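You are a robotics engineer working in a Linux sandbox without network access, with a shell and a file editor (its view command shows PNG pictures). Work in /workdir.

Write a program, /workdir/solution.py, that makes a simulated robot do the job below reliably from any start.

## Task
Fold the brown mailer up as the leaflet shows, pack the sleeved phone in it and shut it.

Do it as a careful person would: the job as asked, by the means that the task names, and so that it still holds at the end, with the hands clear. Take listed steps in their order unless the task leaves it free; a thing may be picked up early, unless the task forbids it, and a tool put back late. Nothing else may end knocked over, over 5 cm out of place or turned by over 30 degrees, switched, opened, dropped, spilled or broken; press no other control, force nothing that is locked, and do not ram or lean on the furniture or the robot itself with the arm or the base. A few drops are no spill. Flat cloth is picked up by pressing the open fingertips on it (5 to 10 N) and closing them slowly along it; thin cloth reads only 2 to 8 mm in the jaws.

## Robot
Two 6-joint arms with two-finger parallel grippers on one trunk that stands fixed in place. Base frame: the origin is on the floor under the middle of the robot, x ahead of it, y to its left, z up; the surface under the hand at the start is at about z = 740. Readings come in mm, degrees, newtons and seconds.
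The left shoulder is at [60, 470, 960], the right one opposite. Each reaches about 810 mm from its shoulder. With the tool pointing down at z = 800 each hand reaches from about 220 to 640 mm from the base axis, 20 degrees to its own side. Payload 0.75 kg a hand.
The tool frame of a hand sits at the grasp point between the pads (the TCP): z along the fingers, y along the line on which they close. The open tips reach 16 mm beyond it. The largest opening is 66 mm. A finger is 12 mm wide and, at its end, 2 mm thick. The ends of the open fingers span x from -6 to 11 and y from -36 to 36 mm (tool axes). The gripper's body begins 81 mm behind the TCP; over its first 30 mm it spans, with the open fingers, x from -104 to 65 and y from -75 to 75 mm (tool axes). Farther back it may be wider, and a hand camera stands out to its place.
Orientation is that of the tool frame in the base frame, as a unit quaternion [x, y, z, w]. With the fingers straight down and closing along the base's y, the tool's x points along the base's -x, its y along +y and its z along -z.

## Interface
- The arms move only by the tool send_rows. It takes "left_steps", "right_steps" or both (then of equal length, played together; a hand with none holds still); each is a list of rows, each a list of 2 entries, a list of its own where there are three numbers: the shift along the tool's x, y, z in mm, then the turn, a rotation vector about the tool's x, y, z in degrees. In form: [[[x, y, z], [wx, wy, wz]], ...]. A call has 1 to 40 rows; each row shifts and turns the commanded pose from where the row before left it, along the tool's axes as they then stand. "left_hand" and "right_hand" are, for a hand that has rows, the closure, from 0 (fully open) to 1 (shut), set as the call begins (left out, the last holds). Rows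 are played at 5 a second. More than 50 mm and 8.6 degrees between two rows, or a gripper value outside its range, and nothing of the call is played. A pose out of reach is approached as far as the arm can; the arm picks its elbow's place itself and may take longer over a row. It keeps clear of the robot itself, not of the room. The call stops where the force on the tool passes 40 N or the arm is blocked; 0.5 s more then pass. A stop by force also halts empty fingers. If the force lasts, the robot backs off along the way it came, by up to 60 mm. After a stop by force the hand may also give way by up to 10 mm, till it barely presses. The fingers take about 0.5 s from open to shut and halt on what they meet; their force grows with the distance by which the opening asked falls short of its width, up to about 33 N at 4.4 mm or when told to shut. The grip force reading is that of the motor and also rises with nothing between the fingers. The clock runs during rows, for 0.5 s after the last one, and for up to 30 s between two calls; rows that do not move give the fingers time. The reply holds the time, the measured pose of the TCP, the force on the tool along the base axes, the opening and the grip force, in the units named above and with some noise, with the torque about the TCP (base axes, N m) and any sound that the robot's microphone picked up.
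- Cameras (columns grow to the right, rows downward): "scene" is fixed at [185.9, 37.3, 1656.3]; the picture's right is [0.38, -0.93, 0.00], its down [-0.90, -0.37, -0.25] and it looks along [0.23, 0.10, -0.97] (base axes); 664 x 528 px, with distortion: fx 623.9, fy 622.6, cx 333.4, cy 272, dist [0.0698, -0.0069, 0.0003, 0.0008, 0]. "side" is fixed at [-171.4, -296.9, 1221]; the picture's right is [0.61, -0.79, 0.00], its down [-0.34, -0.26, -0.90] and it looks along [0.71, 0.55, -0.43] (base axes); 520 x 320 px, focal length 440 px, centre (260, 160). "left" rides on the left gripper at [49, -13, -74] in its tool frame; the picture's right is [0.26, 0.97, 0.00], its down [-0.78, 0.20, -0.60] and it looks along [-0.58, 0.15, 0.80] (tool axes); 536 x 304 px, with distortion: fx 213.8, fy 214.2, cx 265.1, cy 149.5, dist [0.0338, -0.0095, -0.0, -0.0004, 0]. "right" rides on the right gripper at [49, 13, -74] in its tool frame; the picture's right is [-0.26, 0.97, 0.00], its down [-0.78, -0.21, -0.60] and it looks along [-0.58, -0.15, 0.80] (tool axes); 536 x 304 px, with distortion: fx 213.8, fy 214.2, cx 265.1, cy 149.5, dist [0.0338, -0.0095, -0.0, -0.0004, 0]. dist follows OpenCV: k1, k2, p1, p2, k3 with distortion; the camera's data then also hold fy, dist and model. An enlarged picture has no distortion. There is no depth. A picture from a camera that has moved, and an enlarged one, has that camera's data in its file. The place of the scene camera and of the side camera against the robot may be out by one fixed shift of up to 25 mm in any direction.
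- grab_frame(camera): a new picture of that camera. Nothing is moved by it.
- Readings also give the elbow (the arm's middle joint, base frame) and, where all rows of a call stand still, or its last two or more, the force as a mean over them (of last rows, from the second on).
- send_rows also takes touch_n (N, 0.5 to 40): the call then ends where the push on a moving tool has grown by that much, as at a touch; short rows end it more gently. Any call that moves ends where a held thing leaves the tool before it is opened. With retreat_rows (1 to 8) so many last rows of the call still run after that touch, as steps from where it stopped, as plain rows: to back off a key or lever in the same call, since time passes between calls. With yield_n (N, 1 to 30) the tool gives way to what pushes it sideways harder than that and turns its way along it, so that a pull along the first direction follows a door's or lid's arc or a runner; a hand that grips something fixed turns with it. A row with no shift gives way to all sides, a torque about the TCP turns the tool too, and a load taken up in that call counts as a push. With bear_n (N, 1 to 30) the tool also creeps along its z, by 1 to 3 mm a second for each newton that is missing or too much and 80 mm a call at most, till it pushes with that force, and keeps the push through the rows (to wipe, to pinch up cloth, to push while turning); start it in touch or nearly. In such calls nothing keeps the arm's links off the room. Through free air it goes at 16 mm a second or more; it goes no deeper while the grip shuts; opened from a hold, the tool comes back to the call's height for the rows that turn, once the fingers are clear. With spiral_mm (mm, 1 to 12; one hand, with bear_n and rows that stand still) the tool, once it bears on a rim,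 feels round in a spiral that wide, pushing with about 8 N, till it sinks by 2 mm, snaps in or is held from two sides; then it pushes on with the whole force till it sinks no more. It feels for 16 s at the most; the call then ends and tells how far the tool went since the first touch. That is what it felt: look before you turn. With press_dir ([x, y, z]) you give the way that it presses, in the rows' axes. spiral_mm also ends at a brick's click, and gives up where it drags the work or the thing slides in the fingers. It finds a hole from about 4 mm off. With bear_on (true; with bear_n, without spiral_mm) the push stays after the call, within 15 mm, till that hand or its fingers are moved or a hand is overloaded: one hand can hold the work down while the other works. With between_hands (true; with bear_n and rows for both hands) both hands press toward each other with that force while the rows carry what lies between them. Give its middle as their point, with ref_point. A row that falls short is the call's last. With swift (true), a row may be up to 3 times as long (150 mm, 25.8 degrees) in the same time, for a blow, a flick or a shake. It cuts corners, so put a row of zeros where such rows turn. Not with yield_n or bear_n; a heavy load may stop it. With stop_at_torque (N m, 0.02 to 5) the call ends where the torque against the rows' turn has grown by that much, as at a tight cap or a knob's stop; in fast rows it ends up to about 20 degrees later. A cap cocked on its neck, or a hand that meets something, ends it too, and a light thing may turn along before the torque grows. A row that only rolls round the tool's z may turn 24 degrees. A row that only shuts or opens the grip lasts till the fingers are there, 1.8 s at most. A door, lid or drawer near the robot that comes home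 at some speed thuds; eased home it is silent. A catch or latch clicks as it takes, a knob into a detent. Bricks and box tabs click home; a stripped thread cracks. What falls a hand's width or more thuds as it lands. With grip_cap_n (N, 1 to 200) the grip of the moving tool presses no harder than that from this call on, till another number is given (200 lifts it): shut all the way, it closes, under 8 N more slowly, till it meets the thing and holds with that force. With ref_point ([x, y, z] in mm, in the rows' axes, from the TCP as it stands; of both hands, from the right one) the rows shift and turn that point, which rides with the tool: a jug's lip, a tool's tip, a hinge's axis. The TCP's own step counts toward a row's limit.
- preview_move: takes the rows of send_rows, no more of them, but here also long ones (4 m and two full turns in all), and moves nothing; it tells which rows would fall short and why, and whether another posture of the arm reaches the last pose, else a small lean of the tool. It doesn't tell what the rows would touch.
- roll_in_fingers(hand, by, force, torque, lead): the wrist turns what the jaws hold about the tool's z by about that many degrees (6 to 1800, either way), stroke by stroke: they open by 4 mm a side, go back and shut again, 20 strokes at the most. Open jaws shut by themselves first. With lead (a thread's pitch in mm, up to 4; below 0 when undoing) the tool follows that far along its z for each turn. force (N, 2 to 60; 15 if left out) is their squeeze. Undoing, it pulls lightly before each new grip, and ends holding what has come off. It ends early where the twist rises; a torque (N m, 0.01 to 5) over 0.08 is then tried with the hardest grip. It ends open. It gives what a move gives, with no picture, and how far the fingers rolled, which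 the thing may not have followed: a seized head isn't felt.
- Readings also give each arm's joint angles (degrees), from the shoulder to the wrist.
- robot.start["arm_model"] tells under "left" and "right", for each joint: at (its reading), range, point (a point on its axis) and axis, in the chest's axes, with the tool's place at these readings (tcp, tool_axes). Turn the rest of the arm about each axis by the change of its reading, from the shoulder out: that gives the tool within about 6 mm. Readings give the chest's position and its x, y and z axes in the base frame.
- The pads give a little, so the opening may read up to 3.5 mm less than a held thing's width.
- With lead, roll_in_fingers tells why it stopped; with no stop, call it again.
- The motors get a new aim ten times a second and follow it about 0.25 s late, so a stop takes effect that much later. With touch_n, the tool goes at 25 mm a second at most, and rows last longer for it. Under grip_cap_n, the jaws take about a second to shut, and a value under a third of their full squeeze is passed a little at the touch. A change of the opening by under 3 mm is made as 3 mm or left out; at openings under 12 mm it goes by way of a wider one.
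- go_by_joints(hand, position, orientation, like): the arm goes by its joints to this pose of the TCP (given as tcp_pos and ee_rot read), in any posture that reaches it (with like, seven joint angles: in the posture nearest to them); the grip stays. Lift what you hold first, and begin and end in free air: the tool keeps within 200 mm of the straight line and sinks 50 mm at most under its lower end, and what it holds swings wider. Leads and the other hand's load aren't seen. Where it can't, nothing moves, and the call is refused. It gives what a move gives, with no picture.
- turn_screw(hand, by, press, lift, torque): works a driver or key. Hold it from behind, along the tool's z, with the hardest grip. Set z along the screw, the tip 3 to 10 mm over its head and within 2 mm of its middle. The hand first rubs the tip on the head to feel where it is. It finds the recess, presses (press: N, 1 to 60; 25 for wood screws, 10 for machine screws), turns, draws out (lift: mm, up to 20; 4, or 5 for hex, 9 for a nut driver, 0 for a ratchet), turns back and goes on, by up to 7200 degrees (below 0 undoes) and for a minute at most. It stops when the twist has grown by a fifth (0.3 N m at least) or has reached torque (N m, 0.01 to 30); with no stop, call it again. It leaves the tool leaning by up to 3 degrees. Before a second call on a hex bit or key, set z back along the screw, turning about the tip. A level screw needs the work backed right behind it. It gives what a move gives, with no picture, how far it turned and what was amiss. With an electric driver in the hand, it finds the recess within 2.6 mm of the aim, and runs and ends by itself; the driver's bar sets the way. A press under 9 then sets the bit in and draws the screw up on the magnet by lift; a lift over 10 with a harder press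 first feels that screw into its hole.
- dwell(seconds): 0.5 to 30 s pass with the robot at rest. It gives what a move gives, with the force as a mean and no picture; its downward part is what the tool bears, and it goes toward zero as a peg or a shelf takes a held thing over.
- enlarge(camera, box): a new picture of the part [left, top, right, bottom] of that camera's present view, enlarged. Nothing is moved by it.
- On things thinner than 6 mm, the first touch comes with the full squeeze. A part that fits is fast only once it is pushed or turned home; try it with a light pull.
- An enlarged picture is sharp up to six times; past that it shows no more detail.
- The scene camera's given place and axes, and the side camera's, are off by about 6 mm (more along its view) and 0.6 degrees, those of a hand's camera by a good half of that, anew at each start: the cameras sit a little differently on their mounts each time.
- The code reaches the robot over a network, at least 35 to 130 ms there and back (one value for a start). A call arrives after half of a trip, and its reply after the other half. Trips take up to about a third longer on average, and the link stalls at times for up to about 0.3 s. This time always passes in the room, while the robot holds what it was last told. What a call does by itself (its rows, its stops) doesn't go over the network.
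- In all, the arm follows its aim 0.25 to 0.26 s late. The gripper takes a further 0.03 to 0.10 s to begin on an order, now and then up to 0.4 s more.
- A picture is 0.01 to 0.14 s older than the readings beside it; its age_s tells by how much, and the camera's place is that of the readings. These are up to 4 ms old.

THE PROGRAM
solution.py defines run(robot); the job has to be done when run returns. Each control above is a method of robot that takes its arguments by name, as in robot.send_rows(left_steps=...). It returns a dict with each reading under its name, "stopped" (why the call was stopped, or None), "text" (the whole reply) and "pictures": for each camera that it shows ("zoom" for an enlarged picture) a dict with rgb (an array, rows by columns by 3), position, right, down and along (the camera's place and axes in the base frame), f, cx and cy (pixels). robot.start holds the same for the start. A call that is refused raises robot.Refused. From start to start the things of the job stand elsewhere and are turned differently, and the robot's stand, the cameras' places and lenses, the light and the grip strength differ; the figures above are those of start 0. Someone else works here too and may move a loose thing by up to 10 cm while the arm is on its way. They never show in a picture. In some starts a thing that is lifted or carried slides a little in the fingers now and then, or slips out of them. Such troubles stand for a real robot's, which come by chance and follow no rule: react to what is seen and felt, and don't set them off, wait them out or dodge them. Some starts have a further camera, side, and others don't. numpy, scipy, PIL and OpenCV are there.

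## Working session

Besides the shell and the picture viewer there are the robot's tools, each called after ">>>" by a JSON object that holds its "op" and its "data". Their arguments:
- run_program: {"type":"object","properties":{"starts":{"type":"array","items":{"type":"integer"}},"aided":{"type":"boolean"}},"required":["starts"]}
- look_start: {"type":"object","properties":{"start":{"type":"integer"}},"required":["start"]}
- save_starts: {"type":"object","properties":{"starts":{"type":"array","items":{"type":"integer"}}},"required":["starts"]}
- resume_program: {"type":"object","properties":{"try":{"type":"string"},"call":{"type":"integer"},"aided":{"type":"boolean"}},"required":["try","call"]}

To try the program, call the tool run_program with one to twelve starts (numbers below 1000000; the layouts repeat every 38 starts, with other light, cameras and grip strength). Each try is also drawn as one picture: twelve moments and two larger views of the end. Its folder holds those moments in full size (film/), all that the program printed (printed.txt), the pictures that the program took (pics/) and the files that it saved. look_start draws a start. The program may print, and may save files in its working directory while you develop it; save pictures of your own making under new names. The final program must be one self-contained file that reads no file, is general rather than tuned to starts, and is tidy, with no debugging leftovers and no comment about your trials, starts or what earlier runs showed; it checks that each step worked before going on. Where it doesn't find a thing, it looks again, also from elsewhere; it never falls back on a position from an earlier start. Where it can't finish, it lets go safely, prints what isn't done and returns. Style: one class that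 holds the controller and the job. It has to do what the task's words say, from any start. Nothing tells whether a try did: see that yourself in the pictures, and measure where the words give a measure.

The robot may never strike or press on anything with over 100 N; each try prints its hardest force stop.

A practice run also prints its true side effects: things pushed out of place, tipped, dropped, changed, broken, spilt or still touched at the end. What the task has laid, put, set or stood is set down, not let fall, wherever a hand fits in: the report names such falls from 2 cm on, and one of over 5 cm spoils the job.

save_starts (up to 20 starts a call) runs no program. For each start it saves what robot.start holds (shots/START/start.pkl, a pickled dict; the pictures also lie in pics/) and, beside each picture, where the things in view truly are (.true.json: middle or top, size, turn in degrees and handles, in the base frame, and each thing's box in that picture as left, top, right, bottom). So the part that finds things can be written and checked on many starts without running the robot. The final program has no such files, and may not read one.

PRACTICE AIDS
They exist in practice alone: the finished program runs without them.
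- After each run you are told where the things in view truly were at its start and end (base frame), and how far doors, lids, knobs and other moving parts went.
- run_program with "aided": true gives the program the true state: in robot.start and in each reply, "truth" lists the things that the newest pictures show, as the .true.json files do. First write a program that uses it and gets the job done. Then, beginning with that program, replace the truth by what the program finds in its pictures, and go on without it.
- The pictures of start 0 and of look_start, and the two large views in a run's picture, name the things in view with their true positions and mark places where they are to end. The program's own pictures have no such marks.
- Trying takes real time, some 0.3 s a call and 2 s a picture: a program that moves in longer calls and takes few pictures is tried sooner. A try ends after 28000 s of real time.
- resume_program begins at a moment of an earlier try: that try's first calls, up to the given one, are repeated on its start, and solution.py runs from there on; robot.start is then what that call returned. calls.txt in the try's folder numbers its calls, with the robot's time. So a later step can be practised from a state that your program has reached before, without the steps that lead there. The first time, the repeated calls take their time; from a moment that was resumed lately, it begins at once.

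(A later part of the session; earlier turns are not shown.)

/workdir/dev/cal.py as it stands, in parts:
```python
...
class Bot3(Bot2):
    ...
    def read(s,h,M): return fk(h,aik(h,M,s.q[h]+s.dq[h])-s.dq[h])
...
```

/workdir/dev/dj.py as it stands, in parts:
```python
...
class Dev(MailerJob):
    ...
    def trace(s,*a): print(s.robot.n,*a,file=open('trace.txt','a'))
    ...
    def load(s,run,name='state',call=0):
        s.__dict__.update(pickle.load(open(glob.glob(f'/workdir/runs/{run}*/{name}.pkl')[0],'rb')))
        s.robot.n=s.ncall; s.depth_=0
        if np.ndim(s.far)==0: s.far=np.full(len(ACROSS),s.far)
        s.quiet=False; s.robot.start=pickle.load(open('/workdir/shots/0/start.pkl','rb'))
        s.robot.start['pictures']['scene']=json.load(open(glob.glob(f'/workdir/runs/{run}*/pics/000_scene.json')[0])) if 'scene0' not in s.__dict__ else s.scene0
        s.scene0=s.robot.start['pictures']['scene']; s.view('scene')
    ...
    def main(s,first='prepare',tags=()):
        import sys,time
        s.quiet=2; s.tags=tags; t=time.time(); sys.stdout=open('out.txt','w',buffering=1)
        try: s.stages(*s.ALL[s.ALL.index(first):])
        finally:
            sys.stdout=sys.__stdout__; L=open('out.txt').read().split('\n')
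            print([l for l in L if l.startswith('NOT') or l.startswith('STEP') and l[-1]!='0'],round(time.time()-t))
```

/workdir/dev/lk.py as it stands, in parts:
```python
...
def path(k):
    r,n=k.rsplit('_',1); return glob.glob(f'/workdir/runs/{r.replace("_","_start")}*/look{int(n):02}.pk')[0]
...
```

View /workdir/runs/108_start163/film.png

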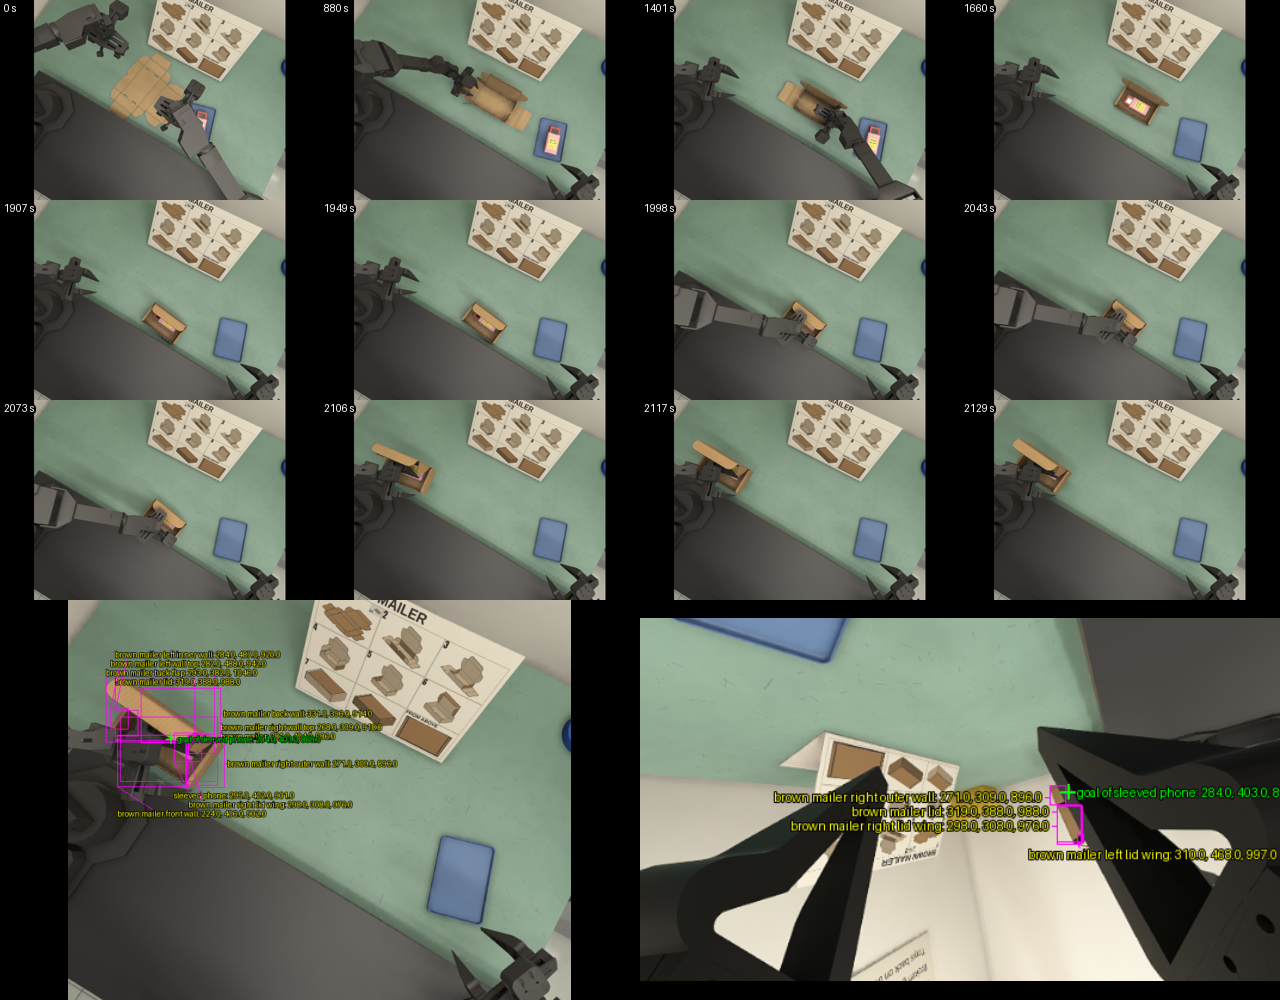

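```bash
cd /workdir; cat dev/dj.py; cat dev/build.py; cat dev/sweep.py; cat solution.py; tail -150 runs/108_start163/calls.txt | cut -c1-160 | head -90
```

```text
"""dev wrapper round the assembled job"""
import glob,json,pickle,numpy as np
src=''.join(open(f).read() for f in sorted(glob.glob('/workdir/src/[a-y]_*.py'))); open('/workdir/dev/job.py','w').write(src)
from job import *
np.set_printoptions(precision=1,suppress=True,linewidth=220)
NM={'front wall':'front','back wall':'back','lid':'lid','tuck flap':'tuck'}
for h in HANDS: NM.update({f'{h} {a}':f'{h} {b}' for a,b in {'outer wall':'outer','wall top':'top','inner wall':'inner','front ear':'front ear','back ear':'back ear','lid wing':'wing'}.items()})
SH=lambda n:''.join(w[0].upper() if w in HANDS else w[0]+'e' if w in('front','back') and 'ear' in n else '' if w=='ear' else w for w in n.split())
def fit_truth(T):
    A=[];B=[]
    if 'brown mailer' not in T: return None
    A.append((0,0)); B.append(T['brown mailer']['centre'][:2]); y0=T['brown mailer']['yaw']
    for k,p in (('front wall',(0,-54)),('back wall',(0,54)),('left outer wall',(-93.2,0)),('right outer wall',(93.2,0))):
        if 'brown mailer '+k in T: A.append(p); B.append(T['brown mailer '+k]['pivot'][:2])
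    A=np.c_[np.array(A,float),np.zeros(len(A))]; B=np.array(B)
    x=least_squares(lambda x:np.r_[(apply(on_table(*x),A)[:,:2]-B).ravel(),x[2]-y0],[*B[0],y0]).x
    return on_table(*x)
class Spy:
    def __init__(s,r): s.r=r; s.n=0
    def __getattr__(s,n):
        f=getattr(s.r,n)
        if not callable(f) or n=='Refused': return f
        def g(**k):
            s.n+=1; r=f(**k)
            if 'out of reach' in r.get('text',''): print('SHORT',[l[:300] for l in r['text'].split('\n') if 'reach' in l])
            if r.get('stopped'): print('STOP',r['stopped'][:70])
            if r.get("heard"): print("HEARD",r["heard"])
            return r
        return g
class Dev(MailerJob):
    quiet=False; eps=1.2; tags=()
    def truth(s,*cams):
        T={}
        for c in cams:
            for t in s.robot.grab_frame(camera=c).get('truth',[]): T[t['name']]=t
        return T,{NM[k[13:]]:t['now'] for k,t in T.items() if k[13:] in NM}
    def dbg(s,tag,hand=None,cams=None):
        if s.quiet is True: return
        loud=s.quiet!=2 or tag in s.tags
        T,a=({},{}) if not loud else s.truth(*(cams or ([hand] if hand else ['scene']))); m=T.get('brown mailer',{}); o=''
        if hand:
            Mi=inv(s.box); w=s.reply[hand+'_opening']; c=s.contact[hand]; c=np.array([c[0],np.sign(c[1])*w/2,c[2]])
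            o=f"pt {apply(Mi@s.where(hand),c)} err {apply(Mi@s.where(hand),TIP)-apply(Mi@s.wanted(hand),TIP)} w {w} g {s.reply[hand+'_gripper_force']} F {s.reply[hand+'_ft_force']@s.box[:3,:3]} oF {s.reply[OTHER[hand]+'_ft_force']@s.box[:3,:3]}"
        last=getattr(s,'_a',{}); (print if loud else s.trace)(tag,o,{SH(k):v for k,v in a.items() if abs(v-last.get(k,0))>s.eps},*([m['centre'],m['yaw'],m['tilt']] if m else [])); s._a={**last,**{k:v for k,v in a.items() if abs(v-last.get(k,0))>s.eps}}
    def trace(s,*a): print(s.robot.n,*a,file=open('trace.txt','a'))
    def __init__(s,robot): super().__init__(Spy(robot)); s.robot.n=0
    def play(s,h,path,*a,**k):
        super().play(h,path,*a,**k)
        if not isinstance(s.robot.r,type): open('log.txt','a').write(' '.join(f'{v:.3f}' for v in np.r_[SIDE[h],s.goal[h],s.heading[h],s.force[h],s.joints(h)-s.goal[h],s.reply[h+'_ft_force'],getattr(s,'bias',{h:np.zeros(6)})[h]])+'\n')
    def note(s,*a):
        if a[0]=='STEP': s.trace(*a)
        if a[0]!='shot' or a[2]<.45: print(*[round(float(v),2) if isinstance(v,(float,np.floating)) else v for v in a])
    def take(s,n,r,k):
        v=super().take(n,r,k); s.__dict__.setdefault('T',{}).update({t['name']:t for t in r.get('truth',[])}); s.__dict__.setdefault('P',{})[n]=(r['pictures'][k],v.frame); return v
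    def look(s,*creases):
        s.T={}; P=s.P={}; old=(s.box,dict(s.angle)); s.nlook=getattr(s,'nlook',0)+1
        try: super().look(*creases)
        finally:
            a={NM[k[13:]]:t['now'] for k,t in s.T.items() if k[13:] in NM}; b=fit_truth(s.T)
            if b is not None: b=getattr(s,'gauge',np.eye(4))@b
            pickle.dump(dict(pics=P,old=old,creases=creases,box=s.box if b is None else b,angle={**s.angle,**a},fresh=list(a),T=s.T),open(f'look{s.nlook:02}.pk','wb'))
            print(f'LOOK{s.nlook} {s.share:.2f}',s.box[:2,3].round(),round(yaw_of(s.box),1),'' if b is None else f'e{apply(inv(b),s.box[:3,3])[:2]} {wrap(yaw_of(s.box)-yaw_of(b)):.1f}',
              ' '.join(f"{SH(k)} {v:.0f}"+(f'/{a[k]:.0f}' if k in a else '') for k,v in s.angle.items() if k in creases or abs(v-old[1][k])>3 or abs(v-a.get(k,v))>5))
    def check_still(s):
        try: super().check_still()
        finally:
            if s.still>10: print('still',s.still)
    def find_thing(s,name,so,k,h):
        s.T={}; f=super().find_thing(name,so,k,h); t=s.T.get('sleeved phone' if name=='phone' else 'blue parts tray')
        if t and h: print('  true',(f[:2,3]-apply(s.gauge,t['centre'])[:2]),round(wrap(2*(yaw_of(f)-t['yaw']))/2))
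        return f
    def adjust(s,scene):
        super().adjust(scene); b=fit_truth(getattr(s,'T',{}))
        if b is not None: s.gauge=s.box@inv(b); print('GAUGE',s.box[:2,3]-b[:2,3],round(yaw_of(s.gauge),2))
    def dump(s,name='state',loud=True):
        pickle.dump({a:v for a,v in s.__dict__.items() if a not in('robot','reply','P','overview')}|{'ncall':s.robot.n+1},open(name+'.pkl','wb')); s.robot.dwell(seconds=.5); (print if loud else s.trace)('DUMP',name,s.robot.n)
    def load(s,run,name='state',call=0):
        s.__dict__.update(pickle.load(open(glob.glob(f'/workdir/runs/{run}*/{name}.pkl')[0],'rb')))
        s.robot.n=s.ncall; s.depth_=0
        if np.ndim(s.far)==0: s.far=np.full(len(ACROSS),s.far)
        s.quiet=False; s.robot.start=pickle.load(open('/workdir/shots/0/start.pkl','rb'))
        s.robot.start['pictures']['scene']=json.load(open(glob.glob(f'/workdir/runs/{run}*/pics/000_scene.json')[0])) if 'scene0' not in s.__dict__ else s.scene0
        s.scene0=s.robot.start['pictures']['scene']; s.view('scene')
    def snap(s,hand,name,box=(150,60,390,240)):
        cv2.imwrite(name+'.png',s.robot.enlarge(camera=hand,box=list(box))['pictures']['zoom']['rgb'][...,::-1])
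    def tipsnap(s,hand,point,half=16):
        pic=s.robot.start['pictures'][hand]; x,y,d=apply(inv(s.mount[hand]),point); m=np.array([pic['cx'],pic['cy']])+pic['f']*np.array([x,y])/d; h=pic['f']*half/d*np.array([1,.75])
        im=s.robot.enlarge(camera=hand,box=np.r_[m-h,m+h].astype(int).tolist())['pictures']['zoom']['rgb'][...,::-1]
        s.__dict__.setdefault('ims',[]).append(cv2.resize(im,(400,300),interpolation=cv2.INTER_AREA))
    def sheet(s,name='sheet',n=4):
        ims=s.ims+[s.ims[0]*0]*(-len(s.ims)%n); cv2.imwrite(name+'.png',np.vstack([np.hstack(ims[i:i+n]) for i in range(0,len(ims),n)])); s.ims=[]
    def attempt(s,what,done,step,*a):
        was=done(); s.depth_=getattr(s,'depth_',0)+1; n=itertools.count()
        def noted(): s.note('STEP',what,next(n)); step()
        try: super().attempt(what,done,noted,*a)
        finally: s.depth_-=1
        if not was and not s.depth_: s.dump(what.replace(' ','_'),False)
    def stages(s,*names):
        try:
            for n in names: getattr(s,n)(); s.dump(n)
        except (Trouble,s.robot.Refused) as t: print('NOT DONE',t); s.dump('fail')
    ALL=('prepare','raise_walls','fold_ears','fold_sides','pack_phone','shut_lid','return_tray')
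    def main(s,first='prepare',tags=()):
        import sys,time
        s.quiet=2; s.tags=tags; t=time.time(); sys.stdout=open('out.txt','w',buffering=1)
        try: s.stages(*s.ALL[s.ALL.index(first):])
        finally:
            sys.stdout=sys.__stdout__; L=open('out.txt').read().split('\n')
            print([l for l in L if l.startswith('NOT') or l.startswith('STEP') and l[-1]!='0'],round(time.time()-t))
"""assemble src -> /workdir/solution.py (and a copy in dev/final.py)"""
import glob,re
t=''.join(open(f).read() for f in sorted(glob.glob('/workdir/src/[a-z]_*.py')))
t=re.sub(r'(?m)^ *self\.(dbg|note|dump)\(.*\n','',t)
t=re.sub(r'(?m)^ *self\.(share|still) = .*\n','',t)
assert not re.search(r'dbg|\.note|dump',t)
compile(t,'solution.py','exec')
for p in ('/workdir/solution.py','/workdir/dev/final.py'): open(p,'w').write(t)
print(len(t.split('\n')),'lines; long:',sum(len(l)>120 for l in t.split('\n')))
import sys; sys.path.insert(0,'/workdir/dev')
from dj import *
def run(robot): Dev(robot).main(tags=('seated',))
import sys,pickle; sys.path.insert(0,'/workdir/dev')
import final_old
class Rec:
    def __init__(s,r): s.r=r; s.f=open('rec.pk','wb'); pickle.dump(r.start,s.f)
    def __getattr__(s,n):
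        f=getattr(s.r,n)
        if not callable(f) or n=='Refused': return f
        def g(**k):
            r=f(**k); pickle.dump((n,k,r if n in('grab_frame','enlarge') else {a:b for a,b in r.items() if a!='pictures'}),s.f); s.f.flush(); return r
        return g
def run(robot): final_old.run(Rec(robot))
1000 1948.7 s go_by_joints
1001 1948.8 s grab_frame
1002 1949.0 s enlarge
1003 1949.2 s enlarge
1004 1952.9 s send_rows
1005 1954.5 s send_rows
1006 1954.6 s grab_frame
1007 1955.7 s send_rows
1008 1957.3 s send_rows
1009 1959.3 s send_rows
1010 1961.1 s send_rows
1011 1962.9 s go_by_joints
1012 1962.9 s grab_frame
1013 1963.2 s enlarge
1014 1963.3 s enlarge
1015 1967.1 s send_rows
1016 1968.7 s send_rows
1017 1968.8 s grab_frame
1018 1969.9 s send_rows
1019 1971.5 s send_rows
1020 1973.5 s send_rows
1021 1975.3 s send_rows
1022 1977.1 s go_by_joints
1023 1977.1 s grab_frame
1024 1977.4 s enlarge
1025 1977.5 s enlarge
1026 1978.7 s grab_frame
1027 1978.9 s enlarge
1028 1979.1 s enlarge
1029 1983.2 s send_rows
1030 1984.8 s send_rows
1031 1984.8 s grab_frame
1032 1986.0 s send_rows
1033 1987.4 s send_rows
1034 1989.2 s send_rows
1035 1991.0 s send_rows
1036 1992.7 s go_by_joints
1037 1992.8 s grab_frame
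1038 1993.0 s enlarge
1039 1993.2 s enlarge
1040 1996.8 s send_rows
1041 1998.4 s send_rows
1042 1998.5 s grab_frame
1043 2000.0 s send_rows
1044 2001.6 s send_rows
1045 2003.6 s send_rows
1046 2005.4 s send_rows
1047 2007.2 s go_by_joints
1048 2007.2 s grab_frame
1049 2007.5 s enlarge
1050 2007.6 s enlarge
1051 2011.5 s send_rows
1052 2013.1 s send_rows
1053 2013.1 s grab_frame
1054 2014.7 s send_rows
1055 2016.3 s send_rows
1056 2018.2 s send_rows
1057 2020.0 s send_rows
1058 2021.8 s go_by_joints
1059 2021.8 s grab_frame
1060 2022.1 s enlarge
1061 2022.3 s enlarge
1062 2026.0 s send_rows
1063 2027.6 s send_rows
1064 2027.7 s grab_frame
1065 2029.2 s send_rows
1066 2030.8 s send_rows
1067 2032.8 s send_rows
1068 2034.7 s send_rows
1069 2036.4 s go_by_joints
1070 2036.5 s grab_frame
1071 2036.9 s enlarge
1072 2037.0 s enlarge
1073 2041.0 s send_rows
1074 2042.6 s send_rows
1075 2042.7 s grab_frame
1076 2044.2 s send_rows
1077 2045.8 s send_rows
1078 2047.8 s send_rows
1079 2049.8 s send_rows
1080 2051.5 s go_by_joints
1081 2051.6 s grab_frame
1082 2051.8 s enlarge
1083 2052.0 s enlarge
1084 2055.8 s send_rows
1085 2057.3 s send_rows
1086 2057.4 s grab_frame
1087 2059.0 s send_rows
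1088 2060.6 s send_rows
1089 2062.6 s send_rows
```

```bash
cd /workdir/dev; cat > rr.py <<'E'
"""replay a recorded unaided run through Dev: python3 rr.py 108_start163 ; writes out.txt, trace.txt and state dumps into the run dir"""
import sys,os; sys.path.insert(0,'/workdir/dev')
from dj import *
d=glob.glob('/workdir/runs/'+sys.argv[1]+'*')[0]; os.chdir(d)
for f in('trace.txt','log.txt'):
    if os.path.exists(f): os.remove(f)
class End(BaseException): pass
class Tape:
    class Refused(Exception): pass
    def __init__(s): s.f=open('rec.pk','rb'); s.start=pickle.load(s.f); s.i=0
    def __getattr__(s,n):
        def g(**k):
            try: m,kw,r=pickle.load(s.f)
            except EOFError: raise End
            s.i+=1
            if m!=n or set(k)!=set(kw) or any(not np.allclose(k[a],kw[a],atol=.02) if not isinstance(k[a],str) else k[a]!=kw[a] for a in k): print('DIVERGED',s.i,n,m,file=sys.__stdout__); raise End
            return r
        return g
class R(Dev):
    def dump(s,name='state',loud=True):
        pickle.dump({a:v for a,v in s.__dict__.items() if a not in('robot','reply','P','overview')}|{'ncall':s.robot.n},open(name+'.pkl','wb')); s.trace('DUMP',name,s.robot.n)
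    def look(s,*c):
        super().look(*c); s.trace('LOOK',s.nlook); s.dump(f'l{s.nlook}')
try: R(Tape()).main()
except End: pass
E
python3 rr.py 108_start163 & python3 rr.py 108_start161; wait; cd ../runs/108_start163; tail -60 out.txt | cut -c1-200 | head -40; grep -n "STEP bend the tuck" trace.txt
```

```text
['STEP lay the blank ready 1', 'STEP lay the blank ready 2'] 25
['STEP lay the blank ready 1', 'STEP lay the blank ready 2', 'STEP lay the blank ready 3'] 27
adjust 0.3 [  0.2   0.3  -0.5  -2.3   2.3  -0.2   3.    1.   -9.4  -0.1  -0.1  -0.1   0.7   0.   -0.5  -0.5  -0.4   2.8  -1.   -1.5  -1.4   0.3   0.2   0.2 -14.4 -13.9   1.1]
tray [ 344. -144.] 106.0 0.81
STEP slide the tray aside 0
phone [ 344. -144.] 102.0 0.76
tray [ 360. -310.] 110.0 0.81
STEP lay the blank ready 0
lay the blank ready: once more
STEP lay the blank ready 1
lay the blank ready: once more
STEP lay the blank ready 2
lay the blank ready: once more
STEP lay the blank ready 3
adjust 0.46 [  0.3   0.4  -0.6  -2.3   2.3  -0.1   2.3   1.   -9.8  -0.1   0.   -0.    0.7   0.1  -0.5  -0.6  -0.3   2.8  -1.3  -1.2  -2.3   0.3   0.2   0.2 -13.8 -13.2   1.1  -0.7  -1.   -0. ]
STEP lift the front wall 0
LOOK1 1.00 [349.   8.] 2.6  front 14
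STEP lift the tuck flap 0Traceback (most recent call last):
  File "/workdir/dev/rr.py", line 24, in <module>
    try: R(Tape()).main()
         ~~~~~~~~~~~~~~^^
  File "/workdir/dev/dj.py", line 106, in main
    try: s.stages(*s.ALL[s.ALL.index(first):])
         ~~~~~~~~^^^^^^^^^^^^^^^^^^^^^^^^^^^^^
  File "/workdir/dev/dj.py", line 100, in stages
    for n in names: getattr(s,n)(); s.dump(n)
                    ~~~~~~~~~~~~^^
  File "/workdir/dev/job.py", line 1606, in raise_walls
    self.fold('lift the tuck flap', ['tuck'], 8, lambda: self.pry('left', (0, 203.5), -90, -90, 39))
    ~~~~~~~~~^^^^^^^^^^^^^^^^^^^^^^^^^^^^^^^^^^^^^^^^^^^^^^^^^^^^^^^^^^^^^^^^^^^^^^^^^^^^^^^^^^^^^^^
  File "/workdir/dev/job.py", line 1521, in fold
    self.attempt(what, lambda: sum(self.angle[name] for name in creases) >= least, step,
    ~~~~~~~~~~~~^^^^^^^^^^^^^^^^^^^^^^^^^^^^^^^^^^^^^^^^^^^^^^^^^^^^^^^^^^^^^^^^^^^^^^^^
                 lambda: self.look(*creases, *dragged))
                 ^^^^^^^^^^^^^^^^^^^^^^^^^^^^^^^^^^^^^^
  File "/workdir/dev/dj.py", line 95, in attempt
    try: super().attempt(what,done,noted,*a)
         ~~~~~~~~~~~~~~~^^^^^^^^^^^^^^^^^^^^
  File "/workdir/dev/job.py", line 1511, in attempt
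    step()
    ~~~~^^
  File "/workdir/dev/dj.py", line 94, in noted
    def noted(): s.note('STEP',what,next(n)); step()
                                              ~~~~^^
  File "/workdir/dev/job.py", line 1606, in <lambda>
    self.fold('lift the tuck flap', ['tuck'], 8, lambda: self.pry('left', (0, 203.5), -90, -90, 39))
                                                         ~~~~~~~~^^^^^^^^^^^^^^^^^^^^^^^^^^^^^^^^^^
  File "/workdir/dev/job.py", line 1084, in pry
    self.press(hand, start, 16)
    ~~~~~~~~~~^^^^^^^^^^^^^^^^^
  File "/workdir/dev/job.py", line 758, in press
    self.glide(hand, pose((0, 0, -2)) @ target, 2)
    ~~~~~~~~~~^^^^^^^^^^^^^^^^^^^^^^^^^^^^^^^^^^^^
  File "/workdir/dev/job.py", line 683, in glide
    self.follow(hand, line(self.wanted(hand), target, mm, degrees), **options)
    ~~~~~~~~~~~^^^^^^^^^^^^^^^^^^^^^^^^^^^^^^^^^^^^^^^^^^^^^^^^^^^^^^^^^^^^^^^
  File "/workdir/dev/job.py", line 680, in follow
    self.play(hand, path + path[-1:], forces and list(forces) + list(forces)[-1:], **options)
    ~~~~~~~~~^^^^^^^^^^^^^^^^^^^^^^^^^^^^^^^^^^^^^^^^^^^^^^^^^^^^^^^^^^^^^^^^^^^^^^^^^^^^^^^^
  File "/workdir/dev/dj.py", line 48, in play
    super().play(h,path,*a,**k)
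    ~~~~~~~~~~~~^^^^^^^^^^^^^^^
  File "/workdir/dev/job.py", line 675, in play
    self.send({hand: self.commands(hand, path, forces)}, **options)
    ~~~~~~~~~^^^^^^^^^^^^^^^^^^^^^^^^^^^^^^^^^^^^^^^^^^^^^^^^^^^^^^
  File "/workdir/dev/job.py", line 655, in send
    self.reply = self.robot.send_rows(**{hand + '_steps': rows[hand] for hand in rows}, **options)
                 ~~~~~~~~~~~~~~~~~~~~^^^^^^^^^^^^^^^^^^^^^^^^^^^^^^^^^^^^^^^^^^^^^^^^^^^^^^^^^^^^^
  File "/workdir/dev/dj.py", line 24, in g
    s.n+=1; r=f(**k)
              ~^^^^^
  File "/workdir/dev/rr.py", line 16, in g
    if m!=n or set(k)!=set(kw) or any(not np.allclose(k[a],kw[a],atol=.02) if not isinstance(k[a],str) else k[a]!=kw[a] for a in k): print('DIVERGED',s.i,n,m,file=sys.__stdout__); raise End
                                  ~~~^^^^^^^^^^^^^^^^^^^^^^^^^^^^^^^^^^^^^^^^^^^^^^^^^^^^^^^^^^^^^^^^^^^^^^^^^^^^^^^^^^^^^^^^^^^^^^
  File "/workdir/dev/rr.py", line 16, in <genexpr>
    if m!=n or set(k)!=set(kw) or any(not np.allclose(k[a],kw[a],atol=.02) if not isinstance(k[a],str) else k[a]!=kw[a] for a in k): print('DIVERGED',s.i,n,m,file=sys.__stdout__); raise End
                                          ~~~~~~~~~~~^^^^^^^^^^^^^^^^^^^^^
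    res = all(isclose(a, b, rtol=rtol, atol=atol, equal_nan=equal_nan))
              ~~~~~~~^^^^^^^^^^^^^^^^^^^^^^^^^^^^^^^^^^^^^^^^^^^^^^^^^
    result = (less_equal(abs(x - y), atol + rtol * abs(y))
                             ~~^~~
ValueError: operands could not be broadcast together with shapes (5,2,3) (6,2,3) 
Traceback (most recent call last):
  File "/workdir/dev/rr.py", line 24, in <module>
    try: R(Tape()).main()
         ~~~~~~~~~~~~~~^^
  File "/workdir/dev/dj.py", line 106, in main
    try: s.stages(*s.ALL[s.ALL.index(first):])
         ~~~~~~~~^^^^^^^^^^^^^^^^^^^^^^^^^^^^^
  File "/workdir/dev/dj.py", line 100, in stages
    for n in names: getattr(s,n)(); s.dump(n)
                    ~~~~~~~~~~~~^^
  File "/workdir/dev/job.py", line 1606, in raise_walls
    self.fold('lift the tuck flap', ['tuck'], 8, lambda: self.pry('left', (0, 203.5), -90, -90, 39))
    ~~~~~~~~~^^^^^^^^^^^^^^^^^^^^^^^^^^^^^^^^^^^^^^^^^^^^^^^^^^^^^^^^^^^^^^^^^^^^^^^^^^^^^^^^^^^^^^^
  File "/workdir/dev/job.py", line 1521, in fold
    self.attempt(what, lambda: sum(self.angle[name] for name in creases) >= least, step,
    ~~~~~~~~~~~~^^^^^^^^^^^^^^^^^^^^^^^^^^^^^^^^^^^^^^^^^^^^^^^^^^^^^^^^^^^^^^^^^^^^^^^^
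  File "/workdir/dev/dj.py", line 95, in attempt
    try: super().attempt(what,done,noted,*a)
         ~~~~~~~~~~~~~~~^^^^^^^^^^^^^^^^^^^^
  File "/workdir/dev/job.py", line 1511, in attempt
    step()
    ~~~~^^
  File "/workdir/dev/dj.py", line 94, in noted
    def noted(): s.note('STEP',what,next(n)); step()
                                              ~~~~^^
  File "/workdir/dev/job.py", line 1606, in <lambda>
    self.fold('lift the tuck flap', ['tuck'], 8, lambda: self.pry('left', (0, 203.5), -90, -90, 39))
                                                         ~~~~~~~~^^^^^^^^^^^^^^^^^^^^^^^^^^^^^^^^^^
  File "/workdir/dev/job.py", line 1084, in pry
    self.press(hand, start, 16)
    ~~~~~~~~~~^^^^^^^^^^^^^^^^^
  File "/workdir/dev/job.py", line 758, in press
    self.glide(hand, pose((0, 0, -2)) @ target, 2)
    ~~~~~~~~~~^^^^^^^^^^^^^^^^^^^^^^^^^^^^^^^^^^^^
  File "/workdir/dev/job.py", line 683, in glide
    self.follow(hand, line(self.wanted(hand), target, mm, degrees), **options)
    ~~~~~~~~~~~^^^^^^^^^^^^^^^^^^^^^^^^^^^^^^^^^^^^^^^^^^^^^^^^^^^^^^^^^^^^^^^
  File "/workdir/dev/job.py", line 680, in follow
    self.play(hand, path + path[-1:], forces and list(forces) + list(forces)[-1:], **options)
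    ~~~~~~~~~^^^^^^^^^^^^^^^^^^^^^^^^^^^^^^^^^^^^^^^^^^^^^^^^^^^^^^^^^^^^^^^^^^^^^^^^^^^^^^^^
  File "/workdir/dev/dj.py", line 48, in play
    super().play(h,path,*a,**k)
    ~~~~~~~~~~~~^^^^^^^^^^^^^^^
  File "/workdir/dev/job.py", line 675, in play
    self.send({hand: self.commands(hand, path, forces)}, **options)
    ~~~~~~~~~^^^^^^^^^^^^^^^^^^^^^^^^^^^^^^^^^^^^^^^^^^^^^^^^^^^^^^
  File "/workdir/dev/job.py", line 655, in send
    self.reply = self.robot.send_rows(**{hand + '_steps': rows[hand] for hand in rows}, **options)
                 ~~~~~~~~~~~~~~~~~~~~^^^^^^^^^^^^^^^^^^^^^^^^^^^^^^^^^^^^^^^^^^^^^^^^^^^^^^^^^^^^^
  File "/workdir/dev/dj.py", line 24, in g
    s.n+=1; r=f(**k)
              ~^^^^^
  File "/workdir/dev/rr.py", line 16, in g
    if m!=n or set(k)!=set(kw) or any(not np.allclose(k[a],kw[a],atol=.02) if not isinstance(k[a],str) else k[a]!=kw[a] for a in k): print('DIVERGED',s.i,n,m,file=sys.__stdout__); raise End
                                  ~~~^^^^^^^^^^^^^^^^^^^^^^^^^^^^^^^^^^^^^^^^^^^^^^^^^^^^^^^^^^^^^^^^^^^^^^^^^^^^^^^^^^^^^^^^^^^^^^
  File "/workdir/dev/rr.py", line 16, in <genexpr>
    if m!=n or set(k)!=set(kw) or any(not np.allclose(k[a],kw[a],atol=.02) if not isinstance(k[a],str) else k[a]!=kw[a] for a in k): print('DIVERGED',s.i,n,m,file=sys.__stdout__); raise End
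                                          ~~~~~~~~~~~^^^^^^^^^^^^^^^^^^^^^
ValueError: operands could not be broadcast together with shapes (6,2,3) (5,2,3) 
```

```bash
cd /workdir/dev; python3 - <<'E'
import re
t=open('rr.py').read()
a=t.index("            if m!=n or set(k)"); b=t.index("            return r")
t=t[:a]+"""            if m!=n: print('DIVERGED',s.i,n,m,file=sys.__stdout__); raise End
            for a in k:
                x,y=k[a],kw.get(a)
                if a.endswith('steps') and y is not None: x,y=np.sum(x,0),np.sum(y,0)
                if y is None or (x!=y if isinstance(x,str) else not np.allclose(x,y,atol=.3)): s.__dict__.setdefault('diff',[]).append((s.i,a))
"""+t[b:]
t=t.replace("try: R(Tape()).main()\nexcept End: pass","tape=Tape(); tape.diff=[]\ntry: R(tape).main()\nexcept End: pass\nprint(tape.i,'calls; differing',len(tape.diff),tape.diff[:6])")
open('rr.py','w').write(t)
E
python3 rr.py 108_start163 2>&1 | tail -5 & python3 rr.py 108_start161 2>&1 | tail -5; wait; cd ../runs/108_start163; grep -v "^adjust" out.txt | cut -c1-200 | head -110; grep -n "STEP bend the tuck" trace.txt
```

```text
['STEP lay the blank ready 1', 'STEP lay the blank ready 2', 'STEP lift the tuck flap 1'] 131
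1060 calls; differing 3 [(588, 'right_steps'), (589, 'right_steps'), (590, 'right_steps')]
['STEP lay the blank ready 1', 'STEP lay the blank ready 2', 'STEP lay the blank ready 3', 'STEP lower the lid 1', 'STEP move the mailer 1', 'STEP move the mailer 2', 'STEP move the mailer 3', 'STEP move the mailer 4', 'STEP move the mailer 5', 'STEP lower the lid 2', 'STEP move the mailer 1', 'STEP move the mailer 2', 'STEP move the mailer 3', 'STEP move the mailer 4', 'STEP move the mailer 5', 'STEP lower the lid 3', 'STEP move the mailer 1', 'NOT DONE the mailer was not found'] 190
1149 calls; differing 3 [(730, 'left_steps'), (731, 'left_steps'), (732, 'left_steps')]
tray [ 344. -144.] 106.0 0.81
STEP slide the tray aside 0
phone [ 344. -144.] 102.0 0.76
tray [ 360. -310.] 110.0 0.81
STEP lay the blank ready 0
lay the blank ready: once more
STEP lay the blank ready 1
lay the blank ready: once more
STEP lay the blank ready 2
lay the blank ready: once more
STEP lay the blank ready 3
STEP lift the front wall 0
LOOK1 1.00 [349.   8.] 2.6  front 14
STEP lift the tuck flap 0
LOOK2 1.00 [348.   2.] 2.1  tuck 15
STEP raise the front wall 0
LOOK3 0.95 [349.  -0.] 2.4  front 93 Lfe -32 Rfe -33
STEP lift the back wall 0
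LOOK4 0.94 [351.   0.] 2.4  back 46
STEP raise the back wall 0
STEP move the mailer 0
LOOK5 0.93 [319.  71.] -89.9  front 88
LOOK6 0.93 [314.  72.] -87.9  back 88 Lbe -12 Rbe -11
STEP fold the right back ear 0
STEP move the mailer 0
LOOK7 0.94 [366.  15.] -89.6  
LOOK8 0.93 [369.  13.] -89.6  back 83 Rbe 86
STEP fold the right front ear 0
LOOK9 0.90 [371.  10.] -89.7  front 82 Rfe 88
STEP fold the left back ear 0
LOOK10 0.95 [373.  11.] -89.9  Lbe 90
STEP fold the left front ear 0
LOOK11 0.97 [374.  12.] -90.0  Lfe 88
STEP lift the right side flap 0
STEP move the mailer 0
LOOK12 0.97 [347.  40.] -90.1  front 87
LOOK13 0.98 [348.  44.] -90.4  Router 0 Rtop -2 Rinner 15
STEP raise the right side wall 0
LOOK14 0.95 [349.  40.] -90.5  back 86 Router 52 Rtop 44 Rinner 32
STEP latch the right side wall 0
HEARD click, click
LOOK15 0.96 [351.  37.] -90.4  Router 90 Rtop 107 Rinner 40
STEP press the right side wall home 0
LOOK16 0.96 [351.  36.] -90.5  
STEP lift the left side flap 0
STEP move the mailer 0
LOOK17 0.98 [348.   0.] -89.7  
LOOK18 0.98 [349.  -6.] -89.1  Louter 3 Ltop -27 Linner 37
STEP raise the left side wall 0
LOOK19 0.97 [350.  -3.] -89.0  Louter 54 Ltop 35 Linner 40
STEP latch the left side wall 0
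HEARD click, click
LOOK20 0.98 [350.  -3.] -89.0  Louter 90 Ltop 101 Linner 54
STEP press the left side wall home 0
LOOK21 0.98 [350.  -1.] -89.0  
phone [ 356. -312.] 108.0 0.77
STEP pack the phone 0
STEP move the mailer 0
LOOK22 0.97 [365.  -5.] -89.7  
phone [ 360. -316.] 106.0 0.8
LOOK23 0.97 [363.  -5.] -89.5  
phone [368.   0.] 6.0 0.74
STEP bend the left wing 0
LOOK24 0.98 [359.  -6.] -89.3  Lwing 96
STEP bend the right wing 0
LOOK25 1.00 [357.  -5.] -89.3  Rwing 94
LOOK26 1.00 [357.  -5.] -89.3  lid -3 tuck 12
STEP bend the tuck flap 0
LOOK27 0.99 [368.  -6.] -88.8  lid 0 tuck 46
STEP lower the lid 0
LOOK28 0.98 [257.   1.] -95.3  lid 7
lower the lid: once more
STEP lower the lid 1
STEP move the mailer 0
SHORT ["left hand out of reach, approached as far as the arm can: row 2 (row 2: the arm would meet the robot's body; short by 8.0 mm and 0.0 degrees)"]
move the mailer: left hand out of reach, approached as far as the arm can
LOOK29 0.97 [258.   2.] -95.5  
move the mailer: once more
STEP move the mailer 1
SHORT ["left hand out of reach, approached as far as the arm can: row 1 (row 1: the arm would meet the robot's body; short by 4.0 mm and 0.0 degrees)"]
move the mailer: left hand out of reach, approached as far as the arm can
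LOOK30 0.98 [259.   2.] -95.6  
move the mailer: once more
STEP move the mailer 2
SHORT ["left hand out of reach, approached as far as the arm can: row 2 (row 2: the arm would meet the robot's body; short by 10.0 mm and 0.0 degrees)"]
move the mailer: left hand out of reach, approached as far as the arm can
LOOK31 0.98 [259.   3.] -95.7  
move the mailer: once more
STEP move the mailer 3
SHORT ["left hand out of reach, approached as far as the arm can: row 2 (row 2: the arm would meet the robot's body; short by 10.0 mm and 0.0 degrees)"]
move the mailer: left hand out of reach, approached as far as the arm can
LOOK32 0.98 [260.   3.] -95.8  
move the mailer: once more
STEP move the mailer 4
SHORT ["left hand out of reach, approached as far as the arm can: row 2 (row 2: the arm would meet the robot's body; short by 6.0 mm and 0.0 degrees)"]
move the mailer: left hand out of reach, approached as far as the arm can
LOOK33 0.99 [261.   5.] -96.2  
move the mailer: once more
STEP move the mailer 5
SHORT ["left hand out of reach, approached as far as the arm can: row 2 (row 2: the arm would meet the robot's body; short by 6.0 mm and 0.0 degrees)"]
move the mailer: left hand out of reach, approached as far as the arm can
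LOOK34 0.99 [263.   6.] -96.8  
lower the lid: could not move the mailer
LOOK35 0.98 [263.   6.] -96.8  lid 7
lower the lid: once more
STEP lower the lid 2
STEP move the mailer 0
SHORT ["left hand out of reach, approached as far as the arm can: row 2 (row 2: the arm would meet the robot's body; short by 4.0 mm and 0.0 degrees)"]
move the mailer: left hand out of reach, approached as far as the arm can
LOOK36 0.99 [265.   7.] -97.5  
297:924 STEP bend the tuck flap 0
```

```bash
cd /workdir/runs/108_start163; sed -n 297,325p trace.txt | cut -c1-220; echo; cd ../108_start161; grep -v "^adjust" out.txt | cut -c1-200 | sed -n 1,100p | grep -A22 "lift the left side"; grep -n "STEP\|DUMP" trace.txt | grep -i "left side\|right side"; grep -A28 "STEP latch the left" trace.txt | cut -c1-200; grep -A8 "STEP press the left" trace.txt | cut -c1-200
```

```text
924 STEP bend the tuck flap 0
929 pinched pt [ 56.1  54.3 170.3] err [-0.9  0.4 -0.7] w 1.8 g 32.7 F [ 2.8 -4.5  1.6] oF [-0.9 -2.   0.3] {}
931 held pt [ 55.9  35.9 150.6] err [-1.1 -1.   0.4] w 1.8 g 32.9 F [ 1.7 -3.2  9. ] oF [-0.5 -1.   0.6] {}
934 off pt [103.7  23.8 171.7] err [ 0.3 -1.8 -2. ] w 15.8 g 0.0 F [-3.7  2.6 -3.9] oF [-0.  -0.7  0. ] {}
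940 LOOK 27
940 DUMP l27 940
940 DUMP bend_the_tuck_flap 940
940 STEP lower the lid 0
945 bend pt [  1.7  33.9 143.5] err [  1.6  -7.3 -13.4] w 17.4 g 0.0 F [-1.2  1.   4. ] oF [-0.2  0.3  0.1] {}
946 bend pt [  2.6   8.8 139.4] err [  2.5  -5.  -11.9] w 17.4 g 0.0 F [-5.9  7.6  0. ] oF [-0.3 -1.  -0.4] {}
947 bend pt [  1.6  -8.7 141.2] err [ 3.4 -1.  -5.1] w 17.4 g 0.1 F [-7.8  6.6  1.7] oF [-0.8 -0.6  0.6] {}
948 bend pt [ -0.3 -24.7 128.7] err [ 2.6  1.7 -0.6] w 17.2 g 0.2 F [-6.8  7.3  2.7] oF [0.9 0.4 0.8] {}
949 bend pt [ -0.4 -42.6 104.2] err [ 2.3  0.  -3.4] w 17.4 g 0.0 F [-7.3  5.8  0.3] oF [ 0.8 -0.3 -1.4] {}
950 bend pt [  1.1 -52.6  84.5] err [ 3.5 -0.5 -3.7] w 17.4 g 0.0 F [-0.9  0.8  4.4] oF [-0.4 -0.4 -0.6] {}
951 held pt [  1.5 -54.   82.2] err [ 4.  -1.9 -6.1] w 17.4 g 0.0 F [0.3 0.4 3.3] oF [-0.1  0.3  0.1] {}
959 LOOK 28
959 DUMP l28 959
959 STEP lower the lid 1
959 STEP move the mailer 0
970 LOOK 29
970 DUMP l29 970
970 STEP move the mailer 1
981 LOOK 30
981 DUMP l30 981
981 STEP move the mailer 2
992 LOOK 31
992 DUMP l31 992
992 STEP move the mailer 3
1003 LOOK 32

STEP lift the left side flap 0
STEP move the mailer 0
LOOK18 0.99 [349.  -1.] -89.8  
LOOK19 0.98 [347.  -5.] -89.6  Louter 3 Ltop -25 Linner 37
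STEP raise the left side wall 0
LOOK20 0.98 [348.  -2.] -89.6  Louter 51 Ltop 48 Linner 32
STEP latch the left side wall 0
HEARD click, click
LOOK21 0.99 [347.  -5.] -89.3  Louter 89 Ltop 87 Linner 59
STEP press the left side wall home 0
LOOK22 0.99 [348.  -7.] -89.5  
phone [ 398. -300.] 96.0 0.21
phone [ 398. -312.] 90.0 0.61
STEP pack the phone 0
STEP move the mailer 0
LOOK23 0.99 [363.  -5.] -89.8  
phone [ 398. -300.] 96.0 0.21
phone [ 398. -300.] 96.0 0.76
LOOK24 0.98 [360.  -5.] -90.4  
phone [362.   0.] 174.0 0.68
STEP bend the left wing 0
LOOK25 0.99 [354.  -5.] -90.6  Lwing 95
STEP bend the right wing 0
145:529 STEP lift the right side flap 0
159:569 STEP raise the right side wall 0
177:608 STEP latch the right side wall 0
197:653 STEP press the right side wall home 0
200:669 STEP lift the left side flap 0
214:708 STEP raise the left side wall 0
232:748 STEP latch the left side wall 0
252:792 STEP press the left side wall home 0
748 STEP latch the left side wall 0
760 bend pt [-88.5  -8.4  56.5] err [-0.9 -0.3 -0.7] w 48.0 g 0.1 F [-4.1 -3.4  3.1] oF [-1.5 -0.7 16.8] {}
761 bend pt [-79.9  -8.5  47.4] err [-4.4 -0.8 -2.4] w 48.0 g 0.0 F [-6.  -3.2  5.4] oF [-1.3 -1.1 17.4] {}
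762 bend pt [-67.1  -7.2  43.3] err [-1.7  0.2  1.9] w 48.4 g 1.4 F [-3.7 -2.1  9.5] oF [-0.8 -1.4 17.8] {}
763 roll 205 pt [-67.4  -7.1  43.4] err [0.6 0.9 3.6] w 31.7 g 0.3 F [-6.5 -4.2  9.2] oF [-1.  -0.1 17.7] {}
764 roll 218 pt [-63.1  -6.9  42.2] err [3.5 1.2 8.5] w 31.7 g 0.3 F [-8.6 -5.4 15.1] oF [-0.8 -0.3 17.3] {}
765 roll 232 pt [-58.8  -6.3  39.8] err [ 5.8  1.8 16.1] w 31.9 g 0.9 F [-11.1  -8.7  20.4] oF [-0.7 -1.3 17.1] {}
766 roll 245 pt [-59.9  -6.3  37.3] err [ 7.9  1.8 22.4] w 28.8 g 6.8 F [-12.6  -9.9  24.7] oF [-1.3 -0.3 16.9] {}
767 leant pt [-81.1  -8.4  19.5] err [ 8.4 -0.4  5.5] w 21.3 g 5.5 F [ 2.6 -1.1  0.9] oF [-1.5  0.2 18.4] {}
768 pinched pt [-81.2  -8.5  19.8] err [ 8.3 -0.5  5.8] w 20.0 g 12.8 F [2.1 0.1 3. ] oF [-0.1 -0.4 17.5] {}
769 rocked pt [-85.5  -8.4  18.8] err [ 3.8 -0.4  2.8] w 9.2 g 14.5 F [10.7  4.4 -1.8] oF [-0.6 -1.1 18. ] {}
770 back pt [-86.   -8.6  18.6] err [ 3.9 -0.6  3.6] w 8.8 g 16.1 F [-2.7 -3.4  2.4] oF [-0.2 -0.9 17.2] {}
771 pulled pt [-86.3  -9.1  17. ] err [ 3.6 -1.1  2. ] w 8.8 g 11.6 F [ 6.3  3.7 15. ] oF [-1.4  0.6 16.4] {}
772 pulled pt [-86.6  -9.3  16.4] err [ 3.3 -1.3  1.4] w 9.0 g 8.6 F [ 4.7  1.4 12.9] oF [-1.6 -0.5 17.3] {}
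773 opened pt [-92.2 -12.9   4.8] err [ -5.7  -3.6 -11.6] w 26.2 g 0.0 F [-0.7 -1.  -2.5] oF [-0.  -1.8 16.5] {}
779 pressed pt [-88.9  -5.2  48.8] err [-0.7 -0.  -0.4] w 0.0 g 20.8 F [ 5.3  3.3 23.3] oF [-2.7 -0.5 16.7] {}
781 seated pt [-88.3  -6.7  68.4] err [-0.1 -1.5  1.2] w 0.0 g 21.0 F [-0.1  0.  -4.7] oF [-0.1 -1.7 17.8] {}
792 LOOK 21
792 DUMP l21 792
792 DUMP latch_the_left_side_wall 792
792 STEP press the left side wall home 0
806 LOOK 22
806 DUMP l22 806
806 DUMP fold_sides 806
812 STEP pack the phone 0
812 STEP move the mailer 0
817 gripped pt [-30.7 -54.4  25.6] err [-0.7  0.1  0.2] w 2.2 g 14.2 F [1.9 2.  6.7] oF [ 0.4 -1.1  1.8] {}
826 LOOK 23
826 DUMP l23 826
792 STEP press the left side wall home 0
806 LOOK 22
806 DUMP l22 806
806 DUMP fold_sides 806
812 STEP pack the phone 0
812 STEP move the mailer 0
817 gripped pt [-30.7 -54.4  25.6] err [-0.7  0.1  0.2] w 2.2 g 14.2 F [1.9 2.  6.7] oF [ 0.4 -1.1  1.8] {}
826 LOOK 23
826 DUMP l23 826
```

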